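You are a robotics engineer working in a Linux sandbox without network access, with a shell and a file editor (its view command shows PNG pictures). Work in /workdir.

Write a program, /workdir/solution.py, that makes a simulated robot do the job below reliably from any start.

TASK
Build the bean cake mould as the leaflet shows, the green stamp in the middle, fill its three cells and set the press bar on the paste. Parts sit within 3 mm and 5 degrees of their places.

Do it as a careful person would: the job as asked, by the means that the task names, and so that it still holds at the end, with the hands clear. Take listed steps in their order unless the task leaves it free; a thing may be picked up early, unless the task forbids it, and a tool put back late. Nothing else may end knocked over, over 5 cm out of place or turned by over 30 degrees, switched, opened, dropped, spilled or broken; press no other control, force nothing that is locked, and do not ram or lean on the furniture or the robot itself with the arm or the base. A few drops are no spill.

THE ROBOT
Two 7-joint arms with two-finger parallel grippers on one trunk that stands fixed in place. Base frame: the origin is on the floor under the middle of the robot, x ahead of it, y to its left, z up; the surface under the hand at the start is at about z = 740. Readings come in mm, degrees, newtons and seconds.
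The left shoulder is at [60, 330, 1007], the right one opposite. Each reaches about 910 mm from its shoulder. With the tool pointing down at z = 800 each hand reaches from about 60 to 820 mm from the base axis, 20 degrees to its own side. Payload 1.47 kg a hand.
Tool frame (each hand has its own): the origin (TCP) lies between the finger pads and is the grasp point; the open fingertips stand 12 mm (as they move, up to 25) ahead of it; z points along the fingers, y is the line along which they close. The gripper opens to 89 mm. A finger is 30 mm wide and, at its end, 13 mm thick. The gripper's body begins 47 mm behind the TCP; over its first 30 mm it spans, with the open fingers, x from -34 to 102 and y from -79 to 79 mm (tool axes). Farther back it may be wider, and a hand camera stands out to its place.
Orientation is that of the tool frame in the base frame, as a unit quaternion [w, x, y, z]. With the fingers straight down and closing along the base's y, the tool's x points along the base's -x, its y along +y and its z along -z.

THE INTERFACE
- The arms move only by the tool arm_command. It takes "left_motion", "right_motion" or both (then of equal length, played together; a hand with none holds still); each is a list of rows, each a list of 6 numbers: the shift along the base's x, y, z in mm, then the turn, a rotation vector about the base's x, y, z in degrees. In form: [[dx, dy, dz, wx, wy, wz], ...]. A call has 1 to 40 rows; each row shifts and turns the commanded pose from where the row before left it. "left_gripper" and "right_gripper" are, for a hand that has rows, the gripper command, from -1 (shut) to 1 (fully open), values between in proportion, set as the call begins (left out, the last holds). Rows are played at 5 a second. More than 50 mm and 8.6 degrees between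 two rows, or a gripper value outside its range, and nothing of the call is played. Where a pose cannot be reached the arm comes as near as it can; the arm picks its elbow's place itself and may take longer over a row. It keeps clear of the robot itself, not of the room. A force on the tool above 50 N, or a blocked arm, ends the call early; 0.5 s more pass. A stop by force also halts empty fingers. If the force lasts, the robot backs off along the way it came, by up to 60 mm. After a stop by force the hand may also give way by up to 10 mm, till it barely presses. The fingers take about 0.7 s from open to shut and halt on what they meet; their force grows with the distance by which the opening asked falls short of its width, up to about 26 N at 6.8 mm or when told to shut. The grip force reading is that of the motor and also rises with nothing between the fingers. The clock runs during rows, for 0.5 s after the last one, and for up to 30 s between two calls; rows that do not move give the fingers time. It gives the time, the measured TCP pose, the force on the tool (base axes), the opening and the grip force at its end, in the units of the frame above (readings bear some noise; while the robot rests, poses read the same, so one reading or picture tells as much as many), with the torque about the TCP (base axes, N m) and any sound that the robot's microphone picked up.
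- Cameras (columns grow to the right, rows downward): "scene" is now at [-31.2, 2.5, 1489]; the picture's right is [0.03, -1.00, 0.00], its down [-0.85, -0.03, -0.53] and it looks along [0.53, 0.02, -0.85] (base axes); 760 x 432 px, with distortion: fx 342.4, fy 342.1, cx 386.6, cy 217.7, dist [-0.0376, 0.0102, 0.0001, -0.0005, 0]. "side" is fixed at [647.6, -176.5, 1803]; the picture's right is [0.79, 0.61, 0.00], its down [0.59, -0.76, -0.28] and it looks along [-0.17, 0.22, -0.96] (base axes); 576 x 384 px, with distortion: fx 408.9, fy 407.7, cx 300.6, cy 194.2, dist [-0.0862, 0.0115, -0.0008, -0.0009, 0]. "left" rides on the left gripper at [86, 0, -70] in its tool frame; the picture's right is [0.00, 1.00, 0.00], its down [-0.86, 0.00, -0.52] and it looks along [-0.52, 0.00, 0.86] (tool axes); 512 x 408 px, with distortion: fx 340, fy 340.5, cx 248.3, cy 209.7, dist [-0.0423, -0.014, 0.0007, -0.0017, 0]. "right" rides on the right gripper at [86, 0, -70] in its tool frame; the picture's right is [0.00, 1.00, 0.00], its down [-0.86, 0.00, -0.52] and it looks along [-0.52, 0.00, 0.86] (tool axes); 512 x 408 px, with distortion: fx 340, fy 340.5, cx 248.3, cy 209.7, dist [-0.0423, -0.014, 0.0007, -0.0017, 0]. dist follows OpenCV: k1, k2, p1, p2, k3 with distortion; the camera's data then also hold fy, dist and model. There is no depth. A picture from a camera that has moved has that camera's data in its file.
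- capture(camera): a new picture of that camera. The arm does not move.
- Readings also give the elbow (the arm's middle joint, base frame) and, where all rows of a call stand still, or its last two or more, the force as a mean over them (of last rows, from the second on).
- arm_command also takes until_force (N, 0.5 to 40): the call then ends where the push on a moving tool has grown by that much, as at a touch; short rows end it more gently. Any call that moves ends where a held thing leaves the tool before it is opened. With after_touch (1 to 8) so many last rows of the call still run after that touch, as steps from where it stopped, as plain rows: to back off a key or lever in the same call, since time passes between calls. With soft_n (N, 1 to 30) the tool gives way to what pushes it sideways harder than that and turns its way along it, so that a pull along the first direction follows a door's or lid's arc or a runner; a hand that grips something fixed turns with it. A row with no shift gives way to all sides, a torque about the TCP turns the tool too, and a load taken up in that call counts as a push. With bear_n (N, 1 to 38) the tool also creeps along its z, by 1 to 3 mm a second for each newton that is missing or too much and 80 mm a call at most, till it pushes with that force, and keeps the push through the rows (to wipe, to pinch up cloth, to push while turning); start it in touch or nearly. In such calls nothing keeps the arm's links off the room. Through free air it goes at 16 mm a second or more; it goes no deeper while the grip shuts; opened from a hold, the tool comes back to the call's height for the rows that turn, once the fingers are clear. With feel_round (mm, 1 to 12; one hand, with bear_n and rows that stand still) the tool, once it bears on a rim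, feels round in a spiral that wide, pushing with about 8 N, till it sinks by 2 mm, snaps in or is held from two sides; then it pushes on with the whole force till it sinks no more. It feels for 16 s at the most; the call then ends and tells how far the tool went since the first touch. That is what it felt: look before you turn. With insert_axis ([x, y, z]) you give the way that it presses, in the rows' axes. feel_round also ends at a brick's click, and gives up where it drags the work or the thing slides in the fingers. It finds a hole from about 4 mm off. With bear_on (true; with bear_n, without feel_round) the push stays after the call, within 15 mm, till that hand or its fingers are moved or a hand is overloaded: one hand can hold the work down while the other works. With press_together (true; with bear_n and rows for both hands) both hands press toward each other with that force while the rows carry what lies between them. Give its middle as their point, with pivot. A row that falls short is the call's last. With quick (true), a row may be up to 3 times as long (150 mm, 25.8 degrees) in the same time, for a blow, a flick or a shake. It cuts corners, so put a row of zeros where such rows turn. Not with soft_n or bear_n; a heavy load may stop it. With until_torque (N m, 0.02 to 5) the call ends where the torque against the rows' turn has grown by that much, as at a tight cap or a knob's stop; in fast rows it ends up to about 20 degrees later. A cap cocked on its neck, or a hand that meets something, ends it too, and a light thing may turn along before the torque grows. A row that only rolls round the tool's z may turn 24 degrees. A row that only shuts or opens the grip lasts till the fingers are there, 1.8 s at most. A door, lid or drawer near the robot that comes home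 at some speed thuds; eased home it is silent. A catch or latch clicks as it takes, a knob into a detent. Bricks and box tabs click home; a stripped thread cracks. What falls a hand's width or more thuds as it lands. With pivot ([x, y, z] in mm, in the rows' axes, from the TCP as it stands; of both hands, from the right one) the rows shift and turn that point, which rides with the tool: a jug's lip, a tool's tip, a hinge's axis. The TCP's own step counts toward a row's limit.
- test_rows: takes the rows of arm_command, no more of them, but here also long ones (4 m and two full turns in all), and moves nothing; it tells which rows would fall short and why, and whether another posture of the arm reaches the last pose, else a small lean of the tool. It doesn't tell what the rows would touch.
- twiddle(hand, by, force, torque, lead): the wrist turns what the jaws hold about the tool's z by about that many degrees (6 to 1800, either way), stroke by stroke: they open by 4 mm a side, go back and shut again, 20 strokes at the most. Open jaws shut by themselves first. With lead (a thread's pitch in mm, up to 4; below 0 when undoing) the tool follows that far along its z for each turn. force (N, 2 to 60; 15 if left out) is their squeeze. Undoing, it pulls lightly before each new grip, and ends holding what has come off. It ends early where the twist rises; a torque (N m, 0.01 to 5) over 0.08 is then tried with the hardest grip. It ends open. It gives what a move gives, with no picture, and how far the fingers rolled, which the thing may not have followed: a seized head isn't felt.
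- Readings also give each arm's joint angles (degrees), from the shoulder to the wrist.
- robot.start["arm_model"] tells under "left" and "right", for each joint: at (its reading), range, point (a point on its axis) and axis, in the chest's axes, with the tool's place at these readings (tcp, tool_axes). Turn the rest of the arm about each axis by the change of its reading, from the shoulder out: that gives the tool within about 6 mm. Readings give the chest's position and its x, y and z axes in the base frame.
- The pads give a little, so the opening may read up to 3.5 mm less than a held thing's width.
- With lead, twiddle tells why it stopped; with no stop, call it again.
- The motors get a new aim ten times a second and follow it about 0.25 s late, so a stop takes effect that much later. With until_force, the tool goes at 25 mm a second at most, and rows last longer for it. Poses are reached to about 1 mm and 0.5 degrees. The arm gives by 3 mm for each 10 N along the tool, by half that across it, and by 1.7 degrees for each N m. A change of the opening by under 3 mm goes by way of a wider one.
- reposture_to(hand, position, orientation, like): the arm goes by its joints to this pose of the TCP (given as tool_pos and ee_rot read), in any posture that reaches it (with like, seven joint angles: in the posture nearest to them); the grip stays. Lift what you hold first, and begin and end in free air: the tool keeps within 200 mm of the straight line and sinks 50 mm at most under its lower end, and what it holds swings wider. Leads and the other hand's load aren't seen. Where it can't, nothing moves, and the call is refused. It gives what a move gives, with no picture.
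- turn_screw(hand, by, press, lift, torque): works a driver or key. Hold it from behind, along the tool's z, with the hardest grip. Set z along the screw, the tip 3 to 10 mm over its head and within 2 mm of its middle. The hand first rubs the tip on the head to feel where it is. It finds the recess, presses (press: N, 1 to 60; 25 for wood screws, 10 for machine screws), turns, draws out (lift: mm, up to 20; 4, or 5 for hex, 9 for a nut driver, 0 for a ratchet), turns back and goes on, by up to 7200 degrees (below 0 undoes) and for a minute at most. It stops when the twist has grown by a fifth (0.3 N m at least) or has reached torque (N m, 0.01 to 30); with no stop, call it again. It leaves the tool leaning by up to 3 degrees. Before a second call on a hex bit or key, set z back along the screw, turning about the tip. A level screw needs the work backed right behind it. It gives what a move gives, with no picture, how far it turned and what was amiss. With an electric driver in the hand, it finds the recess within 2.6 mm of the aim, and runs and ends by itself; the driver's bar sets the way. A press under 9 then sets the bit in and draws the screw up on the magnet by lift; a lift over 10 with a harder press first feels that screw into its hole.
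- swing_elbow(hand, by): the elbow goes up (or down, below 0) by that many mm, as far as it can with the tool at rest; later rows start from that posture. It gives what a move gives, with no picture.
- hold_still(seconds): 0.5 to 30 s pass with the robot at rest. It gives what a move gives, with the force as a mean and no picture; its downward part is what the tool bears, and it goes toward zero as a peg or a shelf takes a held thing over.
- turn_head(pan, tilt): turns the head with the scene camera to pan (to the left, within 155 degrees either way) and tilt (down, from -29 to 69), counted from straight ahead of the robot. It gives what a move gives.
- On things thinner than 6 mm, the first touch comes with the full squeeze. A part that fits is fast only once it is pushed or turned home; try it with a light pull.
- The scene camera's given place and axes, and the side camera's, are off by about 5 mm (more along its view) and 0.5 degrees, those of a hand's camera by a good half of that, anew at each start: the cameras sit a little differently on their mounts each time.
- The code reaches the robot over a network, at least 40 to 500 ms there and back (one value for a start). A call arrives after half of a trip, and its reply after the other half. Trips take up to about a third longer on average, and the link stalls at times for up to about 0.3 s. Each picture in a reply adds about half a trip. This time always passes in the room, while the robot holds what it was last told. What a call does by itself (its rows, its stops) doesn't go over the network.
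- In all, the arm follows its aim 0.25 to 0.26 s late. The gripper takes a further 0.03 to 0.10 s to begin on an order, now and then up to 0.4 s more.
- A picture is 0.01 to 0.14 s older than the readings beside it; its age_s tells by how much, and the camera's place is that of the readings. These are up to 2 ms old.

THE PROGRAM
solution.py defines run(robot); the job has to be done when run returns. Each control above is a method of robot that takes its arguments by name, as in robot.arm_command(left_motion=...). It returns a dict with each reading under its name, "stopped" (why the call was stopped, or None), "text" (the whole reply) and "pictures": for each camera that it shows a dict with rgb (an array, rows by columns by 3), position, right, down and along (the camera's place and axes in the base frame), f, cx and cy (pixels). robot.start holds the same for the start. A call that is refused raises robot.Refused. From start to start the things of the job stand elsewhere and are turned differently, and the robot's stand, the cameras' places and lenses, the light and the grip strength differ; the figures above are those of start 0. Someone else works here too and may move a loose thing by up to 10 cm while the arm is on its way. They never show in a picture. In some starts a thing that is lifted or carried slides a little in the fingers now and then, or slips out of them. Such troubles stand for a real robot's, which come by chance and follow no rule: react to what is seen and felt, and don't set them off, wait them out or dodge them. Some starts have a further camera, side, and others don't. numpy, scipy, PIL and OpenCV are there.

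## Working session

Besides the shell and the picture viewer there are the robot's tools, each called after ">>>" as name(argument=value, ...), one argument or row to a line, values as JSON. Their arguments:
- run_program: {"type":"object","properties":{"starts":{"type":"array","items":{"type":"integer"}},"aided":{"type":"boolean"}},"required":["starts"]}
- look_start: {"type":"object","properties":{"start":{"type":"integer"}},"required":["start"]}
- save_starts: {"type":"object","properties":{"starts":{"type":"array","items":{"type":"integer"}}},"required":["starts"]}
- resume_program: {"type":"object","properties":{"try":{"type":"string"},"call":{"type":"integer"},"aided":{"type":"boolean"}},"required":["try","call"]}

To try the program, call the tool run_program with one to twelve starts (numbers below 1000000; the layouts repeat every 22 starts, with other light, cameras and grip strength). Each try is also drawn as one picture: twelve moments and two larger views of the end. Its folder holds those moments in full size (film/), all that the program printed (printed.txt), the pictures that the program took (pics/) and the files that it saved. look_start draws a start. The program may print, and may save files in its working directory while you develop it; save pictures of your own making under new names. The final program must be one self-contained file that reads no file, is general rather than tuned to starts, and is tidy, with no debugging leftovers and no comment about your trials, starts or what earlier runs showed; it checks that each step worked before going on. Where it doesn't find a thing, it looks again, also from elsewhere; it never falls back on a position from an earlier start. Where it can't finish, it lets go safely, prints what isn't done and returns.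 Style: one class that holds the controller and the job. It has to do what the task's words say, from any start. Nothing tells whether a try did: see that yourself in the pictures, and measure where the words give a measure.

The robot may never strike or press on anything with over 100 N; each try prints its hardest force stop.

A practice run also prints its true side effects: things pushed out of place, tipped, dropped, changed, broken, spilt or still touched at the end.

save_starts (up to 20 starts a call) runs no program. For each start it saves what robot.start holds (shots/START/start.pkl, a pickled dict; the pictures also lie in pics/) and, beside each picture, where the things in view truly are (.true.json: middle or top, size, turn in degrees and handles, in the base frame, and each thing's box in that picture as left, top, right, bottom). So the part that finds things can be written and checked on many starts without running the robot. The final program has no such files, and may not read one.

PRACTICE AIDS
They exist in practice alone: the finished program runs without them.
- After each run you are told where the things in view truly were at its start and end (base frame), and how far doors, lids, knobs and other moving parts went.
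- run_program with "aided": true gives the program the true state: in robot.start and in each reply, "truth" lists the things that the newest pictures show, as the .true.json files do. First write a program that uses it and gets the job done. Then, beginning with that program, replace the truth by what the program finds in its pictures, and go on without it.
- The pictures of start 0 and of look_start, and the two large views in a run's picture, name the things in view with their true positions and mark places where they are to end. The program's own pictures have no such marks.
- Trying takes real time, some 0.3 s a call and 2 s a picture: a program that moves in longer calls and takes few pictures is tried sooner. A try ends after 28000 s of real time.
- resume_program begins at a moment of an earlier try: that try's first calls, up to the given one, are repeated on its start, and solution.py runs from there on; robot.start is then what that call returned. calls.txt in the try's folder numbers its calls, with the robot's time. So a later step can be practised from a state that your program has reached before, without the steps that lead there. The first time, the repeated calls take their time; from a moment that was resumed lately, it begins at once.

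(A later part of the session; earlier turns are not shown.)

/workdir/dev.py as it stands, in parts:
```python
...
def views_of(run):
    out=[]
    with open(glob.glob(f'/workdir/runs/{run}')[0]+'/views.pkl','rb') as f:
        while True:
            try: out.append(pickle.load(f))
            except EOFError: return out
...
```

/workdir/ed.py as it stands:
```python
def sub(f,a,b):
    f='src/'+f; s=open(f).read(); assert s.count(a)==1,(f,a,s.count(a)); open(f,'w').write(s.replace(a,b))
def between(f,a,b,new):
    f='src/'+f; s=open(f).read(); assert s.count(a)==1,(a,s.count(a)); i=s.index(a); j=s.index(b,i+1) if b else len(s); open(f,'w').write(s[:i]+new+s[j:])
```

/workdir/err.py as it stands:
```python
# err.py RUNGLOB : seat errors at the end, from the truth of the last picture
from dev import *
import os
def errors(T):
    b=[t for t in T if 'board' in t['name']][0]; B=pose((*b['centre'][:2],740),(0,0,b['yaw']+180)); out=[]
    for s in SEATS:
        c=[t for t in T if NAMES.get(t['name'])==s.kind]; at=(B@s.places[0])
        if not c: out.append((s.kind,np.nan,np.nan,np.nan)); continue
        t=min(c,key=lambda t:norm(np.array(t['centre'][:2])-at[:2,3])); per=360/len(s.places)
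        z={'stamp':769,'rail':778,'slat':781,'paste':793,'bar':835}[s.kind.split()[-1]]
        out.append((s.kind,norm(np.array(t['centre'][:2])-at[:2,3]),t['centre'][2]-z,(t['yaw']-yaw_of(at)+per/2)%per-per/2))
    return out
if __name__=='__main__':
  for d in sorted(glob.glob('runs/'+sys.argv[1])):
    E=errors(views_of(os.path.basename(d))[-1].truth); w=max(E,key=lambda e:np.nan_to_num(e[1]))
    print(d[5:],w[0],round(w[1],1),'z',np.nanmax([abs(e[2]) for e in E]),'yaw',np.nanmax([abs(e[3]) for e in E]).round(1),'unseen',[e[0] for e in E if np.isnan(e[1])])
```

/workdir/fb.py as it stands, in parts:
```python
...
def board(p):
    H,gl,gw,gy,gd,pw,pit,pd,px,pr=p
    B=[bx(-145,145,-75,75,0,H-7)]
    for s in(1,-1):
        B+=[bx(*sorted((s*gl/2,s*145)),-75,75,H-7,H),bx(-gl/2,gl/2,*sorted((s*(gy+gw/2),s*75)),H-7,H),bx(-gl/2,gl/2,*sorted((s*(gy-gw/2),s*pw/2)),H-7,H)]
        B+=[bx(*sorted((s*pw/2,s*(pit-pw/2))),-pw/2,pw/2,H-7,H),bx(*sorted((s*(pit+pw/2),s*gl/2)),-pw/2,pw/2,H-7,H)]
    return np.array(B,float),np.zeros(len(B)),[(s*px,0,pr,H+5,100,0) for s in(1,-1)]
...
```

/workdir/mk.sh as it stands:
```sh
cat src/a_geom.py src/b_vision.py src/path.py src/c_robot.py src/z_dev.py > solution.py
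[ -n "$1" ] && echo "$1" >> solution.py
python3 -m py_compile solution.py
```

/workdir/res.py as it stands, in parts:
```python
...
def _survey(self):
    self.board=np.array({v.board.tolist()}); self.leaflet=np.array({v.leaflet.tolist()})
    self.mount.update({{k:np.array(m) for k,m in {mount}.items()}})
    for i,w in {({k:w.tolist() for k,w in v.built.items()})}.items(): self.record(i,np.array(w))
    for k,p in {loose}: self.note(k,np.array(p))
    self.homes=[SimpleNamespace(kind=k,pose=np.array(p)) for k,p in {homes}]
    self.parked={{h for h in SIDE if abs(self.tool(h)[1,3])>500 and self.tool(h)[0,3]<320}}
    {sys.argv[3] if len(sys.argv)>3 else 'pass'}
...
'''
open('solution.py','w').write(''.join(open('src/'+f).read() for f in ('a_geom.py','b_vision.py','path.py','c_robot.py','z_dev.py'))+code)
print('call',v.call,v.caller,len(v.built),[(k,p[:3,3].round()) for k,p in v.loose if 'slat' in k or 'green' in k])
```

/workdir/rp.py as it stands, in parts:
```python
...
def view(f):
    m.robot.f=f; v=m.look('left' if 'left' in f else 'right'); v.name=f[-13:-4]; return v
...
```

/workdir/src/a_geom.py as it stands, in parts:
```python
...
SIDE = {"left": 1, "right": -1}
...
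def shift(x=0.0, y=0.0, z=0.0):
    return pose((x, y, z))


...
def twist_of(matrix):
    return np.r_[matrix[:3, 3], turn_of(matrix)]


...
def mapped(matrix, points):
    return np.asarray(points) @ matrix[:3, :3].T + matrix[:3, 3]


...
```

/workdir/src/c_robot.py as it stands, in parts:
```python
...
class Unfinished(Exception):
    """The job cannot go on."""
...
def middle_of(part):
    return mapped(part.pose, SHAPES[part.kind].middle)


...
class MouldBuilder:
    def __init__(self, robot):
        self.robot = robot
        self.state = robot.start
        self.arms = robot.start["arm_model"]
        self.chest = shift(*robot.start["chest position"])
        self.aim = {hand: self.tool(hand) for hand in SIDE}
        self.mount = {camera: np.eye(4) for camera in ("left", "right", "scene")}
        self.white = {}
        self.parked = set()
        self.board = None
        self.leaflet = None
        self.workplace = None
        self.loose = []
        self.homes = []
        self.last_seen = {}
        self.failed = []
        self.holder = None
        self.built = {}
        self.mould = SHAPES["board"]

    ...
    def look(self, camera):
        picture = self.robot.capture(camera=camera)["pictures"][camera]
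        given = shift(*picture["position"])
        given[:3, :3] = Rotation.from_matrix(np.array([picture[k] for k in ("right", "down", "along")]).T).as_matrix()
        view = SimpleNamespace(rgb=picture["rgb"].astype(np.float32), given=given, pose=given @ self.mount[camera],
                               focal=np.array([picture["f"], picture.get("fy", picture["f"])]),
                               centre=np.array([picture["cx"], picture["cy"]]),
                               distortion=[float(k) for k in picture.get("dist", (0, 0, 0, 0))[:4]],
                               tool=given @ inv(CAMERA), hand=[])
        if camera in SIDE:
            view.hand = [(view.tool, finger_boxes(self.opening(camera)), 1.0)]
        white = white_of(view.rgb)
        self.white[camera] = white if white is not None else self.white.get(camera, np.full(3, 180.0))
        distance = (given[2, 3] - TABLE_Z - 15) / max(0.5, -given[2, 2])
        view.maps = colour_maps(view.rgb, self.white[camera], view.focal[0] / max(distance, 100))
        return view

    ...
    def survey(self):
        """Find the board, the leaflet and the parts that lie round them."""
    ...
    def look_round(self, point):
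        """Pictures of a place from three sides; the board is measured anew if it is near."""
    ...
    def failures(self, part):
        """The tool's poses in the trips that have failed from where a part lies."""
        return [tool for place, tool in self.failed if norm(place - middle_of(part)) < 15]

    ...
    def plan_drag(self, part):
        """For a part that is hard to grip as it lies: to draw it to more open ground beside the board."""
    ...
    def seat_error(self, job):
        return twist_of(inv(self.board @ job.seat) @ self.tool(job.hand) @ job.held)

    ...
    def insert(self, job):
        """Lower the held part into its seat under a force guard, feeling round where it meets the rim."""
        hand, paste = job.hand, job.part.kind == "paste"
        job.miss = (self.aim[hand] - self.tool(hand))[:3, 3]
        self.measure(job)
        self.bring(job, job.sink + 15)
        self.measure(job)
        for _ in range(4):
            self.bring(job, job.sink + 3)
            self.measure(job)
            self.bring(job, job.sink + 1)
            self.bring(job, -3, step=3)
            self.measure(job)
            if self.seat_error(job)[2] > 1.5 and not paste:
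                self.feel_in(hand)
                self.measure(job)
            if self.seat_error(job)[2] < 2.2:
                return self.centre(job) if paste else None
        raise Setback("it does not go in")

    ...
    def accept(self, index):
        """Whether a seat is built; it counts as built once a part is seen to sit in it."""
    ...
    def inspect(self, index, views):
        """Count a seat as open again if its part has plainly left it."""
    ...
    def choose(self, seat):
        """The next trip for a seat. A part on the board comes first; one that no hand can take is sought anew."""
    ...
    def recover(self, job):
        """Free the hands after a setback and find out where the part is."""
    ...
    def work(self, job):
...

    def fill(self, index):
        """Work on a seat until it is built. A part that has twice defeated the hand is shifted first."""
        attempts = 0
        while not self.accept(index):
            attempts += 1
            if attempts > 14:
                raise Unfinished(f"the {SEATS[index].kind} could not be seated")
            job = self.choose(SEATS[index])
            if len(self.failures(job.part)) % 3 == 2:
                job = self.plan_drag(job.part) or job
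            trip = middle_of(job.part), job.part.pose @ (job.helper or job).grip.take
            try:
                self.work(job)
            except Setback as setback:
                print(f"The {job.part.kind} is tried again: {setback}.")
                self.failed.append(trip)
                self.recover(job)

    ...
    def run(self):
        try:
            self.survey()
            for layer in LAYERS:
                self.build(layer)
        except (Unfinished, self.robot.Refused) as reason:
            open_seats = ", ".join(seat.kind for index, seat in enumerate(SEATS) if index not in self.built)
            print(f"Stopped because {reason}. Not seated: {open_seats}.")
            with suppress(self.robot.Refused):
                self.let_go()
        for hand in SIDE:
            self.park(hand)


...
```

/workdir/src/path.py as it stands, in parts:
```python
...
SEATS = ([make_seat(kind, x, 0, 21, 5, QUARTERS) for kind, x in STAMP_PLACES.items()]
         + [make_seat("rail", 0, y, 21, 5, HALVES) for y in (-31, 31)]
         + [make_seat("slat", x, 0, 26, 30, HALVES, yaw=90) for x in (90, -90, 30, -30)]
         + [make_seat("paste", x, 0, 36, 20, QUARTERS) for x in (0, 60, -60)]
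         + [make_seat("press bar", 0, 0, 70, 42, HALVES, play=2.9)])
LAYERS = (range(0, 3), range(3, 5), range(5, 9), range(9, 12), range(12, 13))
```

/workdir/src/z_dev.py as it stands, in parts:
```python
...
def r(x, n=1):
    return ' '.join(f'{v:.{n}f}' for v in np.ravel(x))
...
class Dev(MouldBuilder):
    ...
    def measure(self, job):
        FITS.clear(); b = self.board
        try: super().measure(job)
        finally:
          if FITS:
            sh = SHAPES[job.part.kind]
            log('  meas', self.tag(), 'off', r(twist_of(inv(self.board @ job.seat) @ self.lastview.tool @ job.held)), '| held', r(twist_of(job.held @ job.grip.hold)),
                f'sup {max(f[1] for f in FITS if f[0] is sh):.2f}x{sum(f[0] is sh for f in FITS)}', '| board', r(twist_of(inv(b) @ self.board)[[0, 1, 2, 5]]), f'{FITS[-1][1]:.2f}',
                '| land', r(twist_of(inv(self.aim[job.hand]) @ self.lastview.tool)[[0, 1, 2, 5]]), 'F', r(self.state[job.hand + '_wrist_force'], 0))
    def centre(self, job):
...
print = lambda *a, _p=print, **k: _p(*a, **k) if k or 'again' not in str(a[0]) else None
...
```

```bash
cd /workdir && cp -r src src_bak7 && cat > e.py <<'E'
from ed import *
f='c_robot.py'
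sub(f,'''        self.white = {}
''','''        self.offsets = {hand: [] for hand in SIDE}
        self.white = {}
''')
sub(f,'''        if camera in SIDE:
            view.hand =''','''        if camera in SIDE:
            self.offsets[camera].append(mapped(inv(view.tool), self.state[f"{camera}_tool_pos"]))
            view.tool = view.tool @ shift(*np.median(self.offsets[camera], axis=0))  # mounts differ a little
            view.hand =''')
sub(f,'''        """Lower the held part into its seat under a force guard, feeling round where it meets the rim."""''',
'''        """Lower the held part into its seat under a force guard; after a near miss feel round, else aim anew."""''')
sub(f,'''            if self.seat_error(job)[2] > 1.5 and not paste:''','''            if self.seat_error(job)[2] > 1.5 and norm(self.seat_error(job)[:2]) < 2 and not paste:''')
between(f,'    def fill(self, index):','        except (Unfinished','''    def attempt(self, seat):
        """One trip for a seat; False after a setback. A part that has twice defeated the hand is shifted first."""
        job = self.choose(seat)
        if len(self.failures(job.part)) % 3 == 2:
            job = self.plan_drag(job.part) or job
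        trip = middle_of(job.part), job.part.pose @ (job.helper or job).grip.take
        try:
            self.work(job)
        except Setback as setback:
            print(f"The {job.part.kind} is tried again: {setback}.")
            self.failed.append(trip)
            self.recover(job)
            return False
        return True

    def review(self):
        """Look over the uppermost layer of what is built."""
        layer = next(layer for layer in LAYERS if max(self.built) in layer)
        views = self.look_round(self.board[:3, 3])
        for index in layer:
            if views and index in self.built:
                self.inspect(index, views)

    def build(self):
        """Work on the first open seat until none is left; review after each layer and after each setback."""
        attempts = [0] * len(SEATS)
        while len(self.built) < len(SEATS):
            index = min(set(range(len(SEATS))) - set(self.built))
            attempts[index] += 1
            if attempts[index] > 14:
                raise Unfinished(f"the {SEATS[index].kind} could not be seated")
            smooth = self.accept(index) or self.attempt(SEATS[index])
            layer_done = self.accept(index) and any(set(self.built) == set(range(layer.stop)) for layer in LAYERS)
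            if layer_done or (self.built and not smooth and not any(map(self.on_board, self.loose))):
                self.review()

    def run(self):
        try:
            self.survey()
            self.build()
''')
sub('z_dev.py',"'| land', r(twist_of(inv(self.aim[job.hand]) @ self.lastview.tool)[[0, 1, 2, 5]])","'| land', r(twist_of(inv(self.aim[job.hand]) @ self.lastview.tool)[[0, 1, 2, 5]])")
E
python3 e.py && sed -i 's/    self.parked={{h for h in SIDE/    self.workplace=self.board[1,3]+WORKPLACE\n    self.parked={{h for h in SIDE/' res.py && python3 - <<'E'
from dev import *
V=views_of('030_start1022')
for i in (66,67,85,86,87,88): print(i,V[i].call,V[i].caller,V[i].camera,len(V[i].loose))
E
sed -n 270,279p runs/030_start1022/calls.txt | cut -c1-120
```

```text
66 210 look_from right 9
67 215 take left 9
85 270 look_from left 9
86 273 look_from left 9
87 276 look_from left 9
88 279 take left 9
270 614.3 s capture
271 620.6 s reposture_to
272 621.6 s arm_command
273 621.8 s capture
274 626.4 s reposture_to
275 627.5 s arm_command
276 627.7 s capture
277 651.4 s reposture_to
278 653.0 s arm_command
279 653.2 s capture
```

```bash
cd /workdir && python3 res.py 030_start1022 88 "self.job=make_job(); self.review()" && python3 -m py_compile solution.py
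```

```text
call 279 take 5 [('slat', array([497., 373., 740.])), ('slat', array([832., 297., 740.])), ('slat', array([759., 471., 740.])), ('slat', array([658., 348., 740.]))]
```

>>> resume_program(
  try="030_start1022",
  call=276,
  aided=true,
)

```text
start 1022: the program crashed; ended at 613 s after 5 calls; force stops 0; side effects: none; picture: runs/034_start1022/film.png
truly, at the start (base frame, mm): mould board middle [623.0, -23.0, 796.0], turned -95.0 degrees; mould rail middle [508.0, 57.0, 757.0], turned -90.0 degrees; mould rail middle [570.0, 283.0, 757.0], turned -104.0 degrees; cross slat middle [659.0, 348.0, 755.0], turned 115.0 degrees; cross slat middle [832.0, 298.0, 755.0], turned 54.0 degrees; cross slat middle [497.0, 373.0, 755.0], turned 96.0 degrees; cross slat middle [760.0, 472.0, 755.0], turned 111.0 degrees; flower stamp middle [513.0, -411.0, 748.0], turned 2.0 degrees; ring stamp middle [532.0, -237.0, 748.0], turned 164.0 degrees; lattice stamp middle [529.0, -325.0, 748.0], turned -110.0 degrees; bean paste block middle [840.0, -312.0, 757.0], turned -110.0 degrees; bean paste block middle [512.0, -484.0, 757.0], turned 131.0 degrees; bean paste block middle [647.0, -257.0, 761.0], turned 165.0 degrees; press bar middle [765.0, -100.0, 765.0], turned -95.0 degrees; paste tray middle [638.0, -318.0, 744.0], turned -88.0 degrees
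truly, at the end (base frame, mm): mould board middle [612.0, -24.0, 796.0], turned -92.0 degrees; mould rail middle [643.0, -24.0, 778.0], turned -92.0 degrees; mould rail middle [568.0, -24.0, 772.0], turned -90.0 degrees; cross slat middle [644.0, 347.0, 755.0], turned 121.0 degrees; cross slat middle [832.0, 298.0, 755.0], turned 54.0 degrees; cross slat middle [497.0, 373.0, 755.0], turned 96.0 degrees; cross slat middle [760.0, 472.0, 755.0], turned 111.0 degrees; flower stamp middle [613.0, 36.0, 769.0], turned -2.0 degrees; ring stamp middle [611.0, -24.0, 769.0], turned 178.0 degrees; lattice stamp middle [610.0, -83.0, 769.0], turned -92.0 degrees; bean paste block middle [840.0, -312.0, 757.0], turned -110.0 degrees; bean paste block middle [512.0, -484.0, 757.0], turned 131.0 degrees; bean paste block middle [647.0, -257.0, 761.0], turned 165.0 degrees; press bar middle [765.0, -100.0, 765.0], turned -95.0 degrees; paste tray middle [638.0, -318.0, 744.0], turned -88.0 degrees; leaflet middle [934.0, 7.0, 873.0], turned -94.0 degrees
Traceback (most recent call last):
  File "solution.py", line 1864, in run
    Dev(Spy(robot)).run()
    ~~~~~~~~~~~~~~~~~~~^^
  File "solution.py", line 1857, in run
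    super().run()
    ~~~~~~~~~~~^^
  File "solution.py", line 1684, in run
    self.survey()
    ~~~~~~~~~~~^^
  File "solution.py", line 1874, in _survey
    self.job=make_job(); self.review()
                         ~~~~~~~~~~~^^
  File "solution.py", line 1664, in review
    views = self.look_round(self.board[:3, 3])
  File "solution.py", line 1143, in look_round
    views += self.look_from(hand, (*point[:2], TABLE_Z + 30), distance, heading * SIDE[hand], lean)
             ~~~~~~~~~~~~~~^^^^^^^^^^^^^^^^^^^^^^^^^^^^^^^^^^^^^^^^^^^^^^^^^^^^^^^^^^^^^^^^^^^^^^^^
  File "solution.py", line 1031, in look_from
    return [self.look(hand)]
            ~~~~~~~~~^^^^^^
  File "solution.py", line 1748, in look
    c.job = j and dict(kind=j.part.kind, held=j.held.copy(), seat=j.seat, pose=j.part.pose, sink=j.sink, hold=j.grip.hold, take=j.grip.take)
                            ^^^^^^^^^^^
AttributeError: 'NoneType' object has no attribute 'kind'
```

```bash
cd /workdir && python3 res.py 030_start1022 88 "self.review()" && python3 -m py_compile solution.py
```

```text
call 279 take 5 [('slat', array([497., 373., 740.])), ('slat', array([832., 297., 740.])), ('slat', array([759., 471., 740.])), ('slat', array([658., 348., 740.]))]
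```

>>> resume_program(
  try="030_start1022",
  call=276,
  aided=true,
)

```text
start 1022: the program ran to its end; ended at 1656 s after 410 calls; force stops 0; side effects: none; picture: runs/035_start1022/film.png
truly, at the start (base frame, mm): mould board middle [623.0, -23.0, 796.0], turned -95.0 degrees; mould rail middle [508.0, 57.0, 757.0], turned -90.0 degrees; mould rail middle [570.0, 283.0, 757.0], turned -104.0 degrees; cross slat middle [659.0, 348.0, 755.0], turned 115.0 degrees; cross slat middle [832.0, 298.0, 755.0], turned 54.0 degrees; cross slat middle [497.0, 373.0, 755.0], turned 96.0 degrees; cross slat middle [760.0, 472.0, 755.0], turned 111.0 degrees; flower stamp middle [513.0, -411.0, 748.0], turned 2.0 degrees; ring stamp middle [532.0, -237.0, 748.0], turned 164.0 degrees; lattice stamp middle [529.0, -325.0, 748.0], turned -110.0 degrees; bean paste block middle [840.0, -312.0, 757.0], turned -110.0 degrees; bean paste block middle [512.0, -484.0, 757.0], turned 131.0 degrees; bean paste block middle [647.0, -257.0, 761.0], turned 165.0 degrees; press bar middle [765.0, -100.0, 765.0], turned -95.0 degrees; paste tray middle [638.0, -318.0, 744.0], turned -88.0 degrees
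truly, at the end (base frame, mm): mould board middle [614.0, -24.0, 796.0], turned -91.0 degrees; mould rail middle [645.0, -24.0, 778.0], turned -91.0 degrees; mould rail middle [583.0, -23.0, 778.0], turned 89.0 degrees; cross slat middle [616.0, 66.0, 781.0], turned -1.0 degrees; cross slat middle [614.0, -53.0, 781.0], turned -1.0 degrees; cross slat middle [613.0, -113.0, 781.0], turned 0.0 degrees; cross slat middle [614.0, 6.0, 781.0], turned -1.0 degrees; flower stamp middle [615.0, 36.0, 769.0], turned -1.0 degrees; ring stamp middle [614.0, -24.0, 769.0], turned 179.0 degrees; lattice stamp middle [613.0, -84.0, 769.0], turned -91.0 degrees; bean paste block middle [613.0, -84.0, 793.0], turned 180.0 degrees; bean paste block middle [615.0, 38.0, 793.0], turned 180.0 degrees; bean paste block middle [614.0, -23.0, 793.0], turned 179.0 degrees; press bar middle [614.0, -24.0, 835.0], turned -90.0 degrees; ribbed tin middle [574.0, -680.0, 759.0], turned -90.0 degrees
```

```bash
cd /workdir && python3 sm.py '035*'; python3 err.py '035*'; sed -n 1,70p runs/035_start1022/log.txt | cut -c1-200
```

```text
035_start1022 <UNSEATED #11 v2 4 3 sup 0.27 0.2 -0.6 0.0 0.0 -0.0 1.0> <RESCUE handover 14s> railRv2/l90/c12: <the fingers missed it v5 last 586 -24 31 board -1 26> [BAD #31 v8 none true 569 -23 32 yaw -92 tilt 90] <SEARCH #49 v14 rail []> <SEARCH #61 v17 rail ['587 -23 771 -70 -68 68']> <RESCUE handover 12s> railRv17/l90/c12: <not lifted v20 last 584 -22 46 board 1 28> [BAD #84 v23 none true 572 -23 32 yaw -91 tilt 90] <SEARCH #102 v29 rail ['589 -23 772 -71 -69 68']> <RESCUE handover 15s> <DRAG rail #102 v29 at 572 -23 771 by -80 0 lean 0> [v32 517 -23 6 t90] <RESCUE none 7s> <DRAG rail #119 v32 at 516 -23 746 by -40 -69 lean 0> [v35 480 -89 6 t90] <RESCUE handover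 14s> railRv35/l90: HANDED ok; s s s slatLv73/l30: SLIDE(v78 -0,3,-1) ok; p p p pressRv112/l20: SLIDE(v121 -1,-2,-1) ok; 

035_start1022 paste 2.0 z 0.0 yaw 1.0 unseen []
  inspect #11 v2 3 3 sup 0.88 0.2 -0.1 -0.1 -0.0 -0.0 0.0
  UNSEATED #11 v2 4 3 sup 0.27 0.2 -0.6 0.0 0.0 -0.0 1.0
 RESCUE handover 14s
TAKE rail right #11 v2 t=622 at 585 -24 771 69 cost 42.8 tilt 90 cant 12 cam 89 tool tilt 12
  refind True 0.2 -0.3 -0.2 0.0 sup 0.93
  refind True -0.0 0.2 -0.3 0.1 sup 0.92
  refind True -0.2 0.6 0.0 0.1 sup 0.97
  SETBACK the fingers missed it #19 v5 last 586 -24 31 board -1 26
  FOUND #31 v8 none true 569 -23 32 yaw -92 tilt 90
  inspect #40 v11 3 3 sup 0.88 0.2 0.0 -0.1 -0.0 -0.0 -0.0
 SEARCH #49 v14 rail []
 SEARCH #61 v17 rail ['587 -23 771 -70 -68 68']
 RESCUE handover 12s
TAKE rail right #61 v17 t=793 at 587 -23 771 68 cost 57.8 tilt 90 cant 12 cam 88 tool tilt 11
  refind True 0.5 0.0 0.1 -0.1 sup 0.92
  refind True 0.1 -0.5 -0.1 -0.1 sup 0.93
  refind True 0.3 0.1 -0.0 0.1 sup 0.93
  took True #71 v20 open 34.7 held 0.0 0.0 0.0 0.0 0.0 0.0
  #72 arm_command: stopped in row 3 (right hand): the held thing left the tool; the commanded pose is now the measured one
  SETBACK it was not lifted #72 v20 last 584 -22 46 board 1 28
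  FOUND #84 v23 none true 572 -23 32 yaw -91 tilt 90
  inspect #93 v26 3 3 sup 0.88 0.1 -0.0 -0.1 -0.0 -0.0 0.1
 SEARCH #102 v29 rail ['589 -23 772 -71 -69 68']
 RESCUE handover 15s
DRAG rail #102 v29 at 572 -23 771 by -80 0 lean 0
  FOUND #119 v32 516 -23 6 yaw 91 tilt 90 true 517 -23 6 yaw -89 tilt 90
 RESCUE none 7s
DRAG rail #119 v32 at 516 -23 746 by -40 -69 lean 0
  FOUND #135 v35 479 -89 5 yaw 91 tilt 89 true 480 -89 6 yaw -89 tilt 90
 RESCUE handover 14s
TAKE rail right #135 v35 t=1053 at 497 -89 745 70 cost 0.2 tilt 90 cant 0 cam -89 tool tilt 1
  refind True 0.1 -0.1 -0.1 -0.1 sup 0.98
  refind True -0.0 -0.3 0.1 -0.1 sup 0.99
  refind True -0.1 0.2 0.0 -0.0 sup 1.00
  took True #143 v38 open 35.0 held 0.5 0.0 -0.3 0.0 0.0 0.0
  inhand #147 v39 0.6 0.5 -0.2 0.0 -0.0 0.2 sup 0.99
  inhand #149 v40 0.6 0.5 -0.2 0.0 -0.0 0.2 sup 0.99
  inhand #152 v41 0.6 0.5 -0.2 0.1 -0.0 0.2 sup 0.99
  HANDED #160 v41 left open 12.0 held -0.1 0.0 0.9 0.0 0.0 0.0
  meas #163 v42 off 0.6 -0.7 39.2 -0.2 0.4 -0.4 | held -1.0 0.4 2.0 0.0 0.2 0.0 sup 0.96x2 | board 0.2 -0.9 -0.1 0.3 0.94 | land 0.1 -0.1 -0.5 0.1 F 1 -1 0
  meas #165 v43 off 0.8 0.3 20.1 -0.3 -0.2 0.2 | held -0.9 0.7 2.1 0.0 0.1 -0.0 sup 0.98x2 | board 0.3 -0.0 0.2 -0.0 0.95 | land 0.3 -0.5 -0.3 -0.1 F -0 0 1
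  meas #167 v44 off -0.6 0.7 8.7 -0.3 -0.2 0.2 | held -0.8 0.8 2.0 0.1 0.1 -0.1 sup 0.98x2 | board -0.3 -0.1 0.1 0.1 0.97 | land 0.5 0.3 -0.6 -0.2 F 0 0 -0
  meas #170 v45 off -0.3 0.2 -0.3 -0.3 0.1 -0.0 | held -0.8 0.8 1.9 0.1 0.1 -0.0 sup 1.00x2 | board -0.3 0.0 -0.1 0.1 0.95 | land -0.2 0.0 -2.5 -0.1 F -0 -1 2
  SEATED #173 v46 0.1 -0.4 sup 1.00
  inspect #185 v49 3 3 sup 0.88 0.1 -0.1 -0.1 -0.0 -0.0 0.0
  inspect #185 v49 4 3 sup 0.90 -0.1 0.3 -0.1 -0.0 -0.0 0.1
TAKE slat left #185 v49 t=1170 at 658 348 740 115 cost 36.0 tilt 24 cant 0 cam 115 tool tilt 24
  refind True 5.1 12.0 0.0 6.1 sup 0.90
  refind True 0.2 -0.0 -0.0 0.1 sup 1.00
  refind True -0.2 -0.2 -0.0 -0.1 sup 0.99
  took True #195 v52 open 10.2 held -0.6 0.0 -0.3 -0.0 -0.0 -0.0
  meas #199 v53 off -1.2 -0.4 90.9 -0.1 1.3 -0.2 | held 0.3 0.7 0.7 -0.0 -1.3 0.1 sup 0.99x2 | board -0.5 -0.9 0.2 0.2 0.87 | land -1.0 0.3 0.1 -0.2 F -0 0 0
  meas #201 v54 off -0.7 -0.4 45.0 -0.1 0.6 -0.1 | held 0.6 0.7 0.6 -0.0 -1.7 0.1 sup 0.99x2 | board -0.1 -0.4 0.2 -0.0 0.85 | land -0.6 0.8 -0.3 0.1 F -0 -0 0
  meas #203 v55 off -0.2 0.3 33.2 -0.2 0.9 -0.0 | held 1.1 0.6 0.1 -0.0 -2.4 0.1 sup 0.98x2 | board -0.0 0.1 -0.1 0.0 0.88 | land -1.0 0.5 0.0 -0.1 F -0 1 -1
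  meas #206 v56 off 0.0 0.1 1.2 -0.1 -0.5 0.0 | held 0.8 0.5 0.6 -0.0 -2.0 0.0 sup 0.98x2 | board -0.0 -0.1 -0.1 -0.1 0.98 | land -0.6 1.0 -0.2 -0.0 F -1 0 1
  SEATED #209 v57 -0.1 -0.0 sup 1.00
TAKE slat left #209 v57 t=1237 at 497 373 740 97 cost 36.1 tilt 24 cant 0 cam 97 tool tilt 24
  refind True 0.4 -0.5 -0.0 0.0 sup 1.00
  refind True -0.1 -0.2 -0.0 -0.2 sup 1.00
  refind True 0.2 0.2 -0.0 0.1 sup 0.99
  took True #218 v60 open 10.0 held 0.8 0.0 0.6 -0.0 -0.0 -0.0
  meas #222 v61 off 1.5 0.1 90.5 0.0 -0.6 0.1 | held 0.3 0.5 2.3 -0.0 0.7 0.1 sup 0.99x2 | board -0.1 0.3 0.2 -0.0 0.84 | land 0.9 -0.6 -0.1 -0.2 F 0 0 0
  meas #224 v62 off -0.1 0.0 44.3 0.1 -0.3 -0.3 | held 0.0 0.4 2.8 -0.0 0.9 0.1 sup 0.99x2 | board -0.0 -0.1 -0.0 0.0 0.85 | land 0.2 -0.1 0.2 0.3 F 0 -0 -1
  meas #226 v63 off -0.6 0.0 32.4 0.2 -0.1 0.2 | held -0.2 0.5 3.0 -0.0 1.2 0.1 sup 0.99x2 | board 0.1 -0.1 -0.3 0.0 0.86 | land -0.4 0.0 0.5 -0.1 F -0 0 -0
  meas #229 v64 off 1.0 0.5 -2.0 0.2 -0.1 0.2 | held -0.0 0.5 3.1 -0.0 1.0 0.0 sup 0.99x2 | board -0.3 0.1 -0.2 -0.0 0.93 | land 0.7 -0.4 -0.7 -0.1 F -0 -0 1
  SEATED #232 v65 -0.1 0.1 sup 1.00
TAKE slat left #232 v65 t=1285 at 759 471 740 111 cost 7.1 tilt 0 cant 0 cam -69 tool tilt 0
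  refind True -0.1 -0.7 -0.0 -0.0 sup 1.00
  refind True 0.6 -0.4 -0.0 0.0 sup 1.00
  refind True -0.1 0.2 -0.0 0.0 sup 1.00
```

```bash
cd /workdir && grep -n -A48 "#2[0-9][0-9] v101" runs/030_start1018/log.txt | cut -c1-200 | head -60;  grep -n -A40 "TAKE slat left #3[0-9][0-9] v101" runs/030_start1018/log.txt | cut -c1-200 | head -60
```

```text
110:TAKE slat left #318 v101 t=709 at 851 469 740 124 cost 64.2 tilt 30 cant -12 cam -63 tool tilt 32
111-  refind True -0.4 0.6 -0.0 -0.3 sup 0.94
112-  refind True 0.1 0.0 -0.0 -0.1 sup 0.96
113-  refind True -0.1 0.3 -0.0 0.1 sup 0.96
114-  refind True 0.2 -0.1 -0.0 -0.1 sup 0.91
115-  took True #329 v105 open 10.4 held 0.0 0.0 0.0 0.0 0.0 0.0
116-  meas #333 v106 off 2.1 -1.1 48.7 0.1 0.1 0.2 | held -0.4 0.2 0.8 0.0 0.2 -0.5 sup 0.97x2 | board -0.3 0.7 0.0 0.0 0.83 | land -2.9 -1.0 -1.0 0.2 F 0 1 0
117-  meas #335 v107 off 1.6 1.1 45.0 0.1 -0.6 0.2 | held -0.0 0.3 0.7 0.0 -0.5 -0.5 sup 0.95x2 | board -0.0 -0.1 -0.2 -0.0 0.82 | land -3.0 -0.5 -1.2 -0.2 F 1 0 -0
118-  meas #337 v108 off 1.6 0.5 33.4 0.1 -0.8 -0.1 | held 0.6 0.2 0.0 0.0 -1.4 -0.5 sup 0.97x2 | board 0.0 0.1 -0.0 -0.0 0.86 | land -3.1 -0.7 -1.4 0.0 F 0 0 1
119-  meas #340 v109 off 0.5 0.7 15.5 -0.1 -0.8 -0.1 | held 1.5 0.2 -1.3 0.0 -2.2 -0.4 sup 0.98x2 | board -0.1 -0.1 0.0 0.0 0.89 | land -2.1 0.0 -0.7 0.1 F -0 1 0
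120-  #341 arm_command: the left tool went since the first touch: [-0.6, 0.1, -13.6] | stopped in row 5 (left hand): it sank and bears again, or is held from two sides; the commanded pose is now the m
121-  meas #343 v110 off 1.2 0.6 2.1 0.1 -2.0 -0.1 | held 2.0 0.2 -1.5 0.0 -3.1 -0.2 sup 0.98x2 | board -0.1 -0.1 -0.1 0.0 0.89 | land -1.1 0.2 -0.1 0.1 F -1 -0 -0
122-  meas #345 v111 off 0.2 -0.5 33.2 -0.1 -0.6 -0.3 | held 2.2 0.2 -1.7 0.0 -3.5 -0.2 sup 0.98x2 | board 0.2 -0.8 -0.5 0.1 0.67 | land -1.2 -1.6 -0.2 0.2 F -0 -1 -1
123-  meas #348 v112 off -0.0 0.9 20.2 -0.2 -0.8 -0.2 | held 3.0 0.1 -2.9 0.0 -4.2 -0.2 sup 0.98x2 | board -0.2 0.3 -0.1 -0.1 0.73 | land -0.5 -0.5 0.0 0.2 F -1 -0 1
124-  #349 arm_command: the left tool went since the first touch: [-1.1, 0.8, -15.4] | stopped in row 5 (left hand): it sank and bears again, or is held from two sides; the commanded pose is now the m
125-  meas #351 v113 off 1.5 0.0 3.8 -0.3 -2.4 0.6 | held 3.3 0.2 -2.2 0.0 -5.2 -0.2 sup 0.98x2 | board 0.2 -0.3 -0.3 -0.0 0.79 | land -0.8 0.1 0.3 0.1 F -0 -0 0
126-  meas #353 v114 off 1.5 1.2 29.9 -0.1 -0.4 0.1 | held 3.6 0.2 -1.9 0.0 -5.9 -0.3 sup 0.98x2 | board -0.2 0.3 -0.3 0.0 0.65 | land -3.2 0.1 1.7 -0.1 F 0 0 -1
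127-  meas #356 v115 off 0.5 0.8 21.0 -0.1 -0.9 0.1 | held 4.3 0.1 -2.6 0.0 -6.8 -0.2 sup 0.98x2 | board 0.1 -0.0 0.1 0.0 0.69 | land -0.8 0.2 -0.1 -0.1 F 0 -0 -0
128-  #357 arm_command: the left tool went since the first touch: [-2.8, -1.5, -15.5] | stopped in row 5 (left hand): it sank and bears again, or is held from two sides; the commanded pose is now the 
129-  meas #359 v116 off 1.8 0.9 2.9 -0.3 -2.0 0.3 | held 4.0 0.1 -0.6 0.0 -7.8 -0.3 sup 0.98x2 | board -0.2 0.5 -0.1 -0.0 0.75 | land -0.9 0.4 0.1 0.0 F -1 -0 0
130-  meas #361 v117 off 0.9 0.8 31.5 0.0 -0.4 0.2 | held 4.0 0.2 -0.6 0.0 -7.8 -0.3 sup 0.98x2 | board 0.1 -0.2 0.1 -0.0 0.71 | land -1.9 0.3 0.1 -0.2 F -0 0 -0
131-  meas #364 v118 off 0.2 0.2 20.3 -0.0 -0.7 0.0 | held 4.9 0.1 -1.6 0.0 -8.7 -0.2 sup 0.98x2 | board -0.1 -0.1 0.2 0.1 0.73 | land -0.3 0.1 0.1 -0.2 F -0 0 -0
132-  #365 arm_command: the left tool went since the first touch: [-2.8, -1.8, -15.5] | stopped in row 5 (left hand): it sank and bears again, or is held from two sides; the commanded pose is now the 
133-  meas #367 v119 off 2.2 0.6 2.4 -0.2 -2.1 0.1 | held 4.8 0.1 0.5 0.0 -10.3 -0.3 sup 0.98x2 | board -0.4 0.4 0.0 -0.0 0.87 | land -1.0 0.2 -0.2 0.0 F -1 2 -0
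134-  SETBACK it does not go in #367 v119 last 594 64 28 board -30 1
135-  inhand #371 v120 4.1 0.1 1.3 0.0 -9.7 -0.2 sup 0.98
136-  recheck False 0.0 -0.0 0.0 -0.0 sup 0.59
137-  FOUND #387 v123 749 324 14 yaw 174 tilt 1 true 749 324 15 yaw -7 tilt 0
138-TAKE slat left #387 v123 t=853 at 749 325 739 174 cost 2.2 tilt 0 cant 0 cam -6 tool tilt 1
139-  refind True 0.4 -0.1 0.0 -0.2 sup 1.00
140-  refind True 0.1 0.1 -0.0 0.0 sup 1.00
141-  refind True -0.0 0.2 -0.0 -0.0 sup 1.00
142-  refind True 0.1 -0.1 -0.0 0.0 sup 1.00
143-  took True #398 v127 open 10.2 held -0.0 0.0 -0.3 0.0 0.0 0.0
144-  meas #402 v128 off 0.8 -0.6 52.0 0.5 0.3 -0.0 | held 0.9 0.0 -1.3 -0.0 -0.0 -0.1 sup 0.92x2 | board 0.2 0.1 0.3 0.2 0.73 | land -1.6 -0.8 -0.6 -0.1 F -0 -0 -0
145-  meas #404 v129 off -0.5 0.3 45.3 0.1 0.1 0.0 | held 1.0 0.0 -1.4 -0.1 0.1 -0.1 sup 1.00x2 | board 0.2 0.1 -0.0 -0.0 0.76 | land -0.9 -0.8 -0.1 0.0 F 0 0 -0
146-  meas #406 v130 off -0.7 0.0 32.8 0.2 0.1 0.1 | held 1.0 0.0 -1.4 -0.1 0.0 -0.1 sup 1.00x2 | board -0.3 -0.0 0.2 -0.0 0.79 | land 0.0 -0.7 0.0 -0.0 F 1 1 -0
147-  meas #409 v131 off -0.9 1.1 15.1 0.2 0.3 0.2 | held 1.0 -0.0 -1.6 -0.2 0.2 -0.1 sup 1.00x2 | board 0.1 -0.3 0.0 -0.0 0.76 | land 0.8 -0.0 0.4 -0.1 F -2 1 1
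148-  #410 arm_command: the left tool went since the first touch: [-0.3, 1.5, -13.9] | stopped in row 5 (left hand): it sank and bears again, or is held from two sides; the commanded pose is now the m
149-  meas #412 v132 off -1.5 -0.1 1.1 0.1 0.7 -0.3 | held 1.1 0.0 -1.5 -0.2 0.2 -0.2 sup 0.88x2 | board -0.0 -0.0 -0.0 -0.0 0.90 | land -0.2 0.2 0.5 0.1 F 0 -1 1
150-  SEATED #415 v133 -1.0 -0.0 sup 0.86
```

```bash
cd /workdir && sh mk.sh && cat src/a_geom.py src/b_vision.py src/path.py src/c_robot.py > final_v2.py && cat lint.py | head -30
```

```text
import ast,re,sys
s=''.join(open('src/'+f).read() for f in ('a_geom.py','b_vision.py','path.py','c_robot.py'))
t=ast.parse(s)
names=set()
for n in ast.walk(t):
    if isinstance(n,(ast.FunctionDef,ast.ClassDef)): names.add(n.name)
    elif isinstance(n,ast.Name) and isinstance(n.ctx,ast.Store): names.add(n.id)
    elif isinstance(n,ast.alias): names.add(n.asname or n.name)
    elif isinstance(n,ast.Attribute) and isinstance(n.ctx,ast.Store): names.add(n.attr)
    elif isinstance(n,ast.arg): names.add(n.arg)
print('once:',[n for n in names if len(re.findall(r'\b'+n+r'\b',s))<2])
for f in ast.walk(t):
    if isinstance(f,ast.FunctionDef):
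        st={n.id for n in ast.walk(f) if isinstance(n,ast.Name) and isinstance(n.ctx,ast.Store)}|{a.arg for a in f.args.args}
        ld={n.id for n in ast.walk(f) if isinstance(n,ast.Name) and isinstance(n.ctx,ast.Load)}
        u=st-ld-{'_','self'}
        if u: print(f.name,u)
L=s.split('\n'); print(len(L),'lines; >120:',sum(len(l)>120 for l in L))
for i,l in enumerate(L):
    if len(l)>120: print(i+1,len(l),l.strip()[:200])
```

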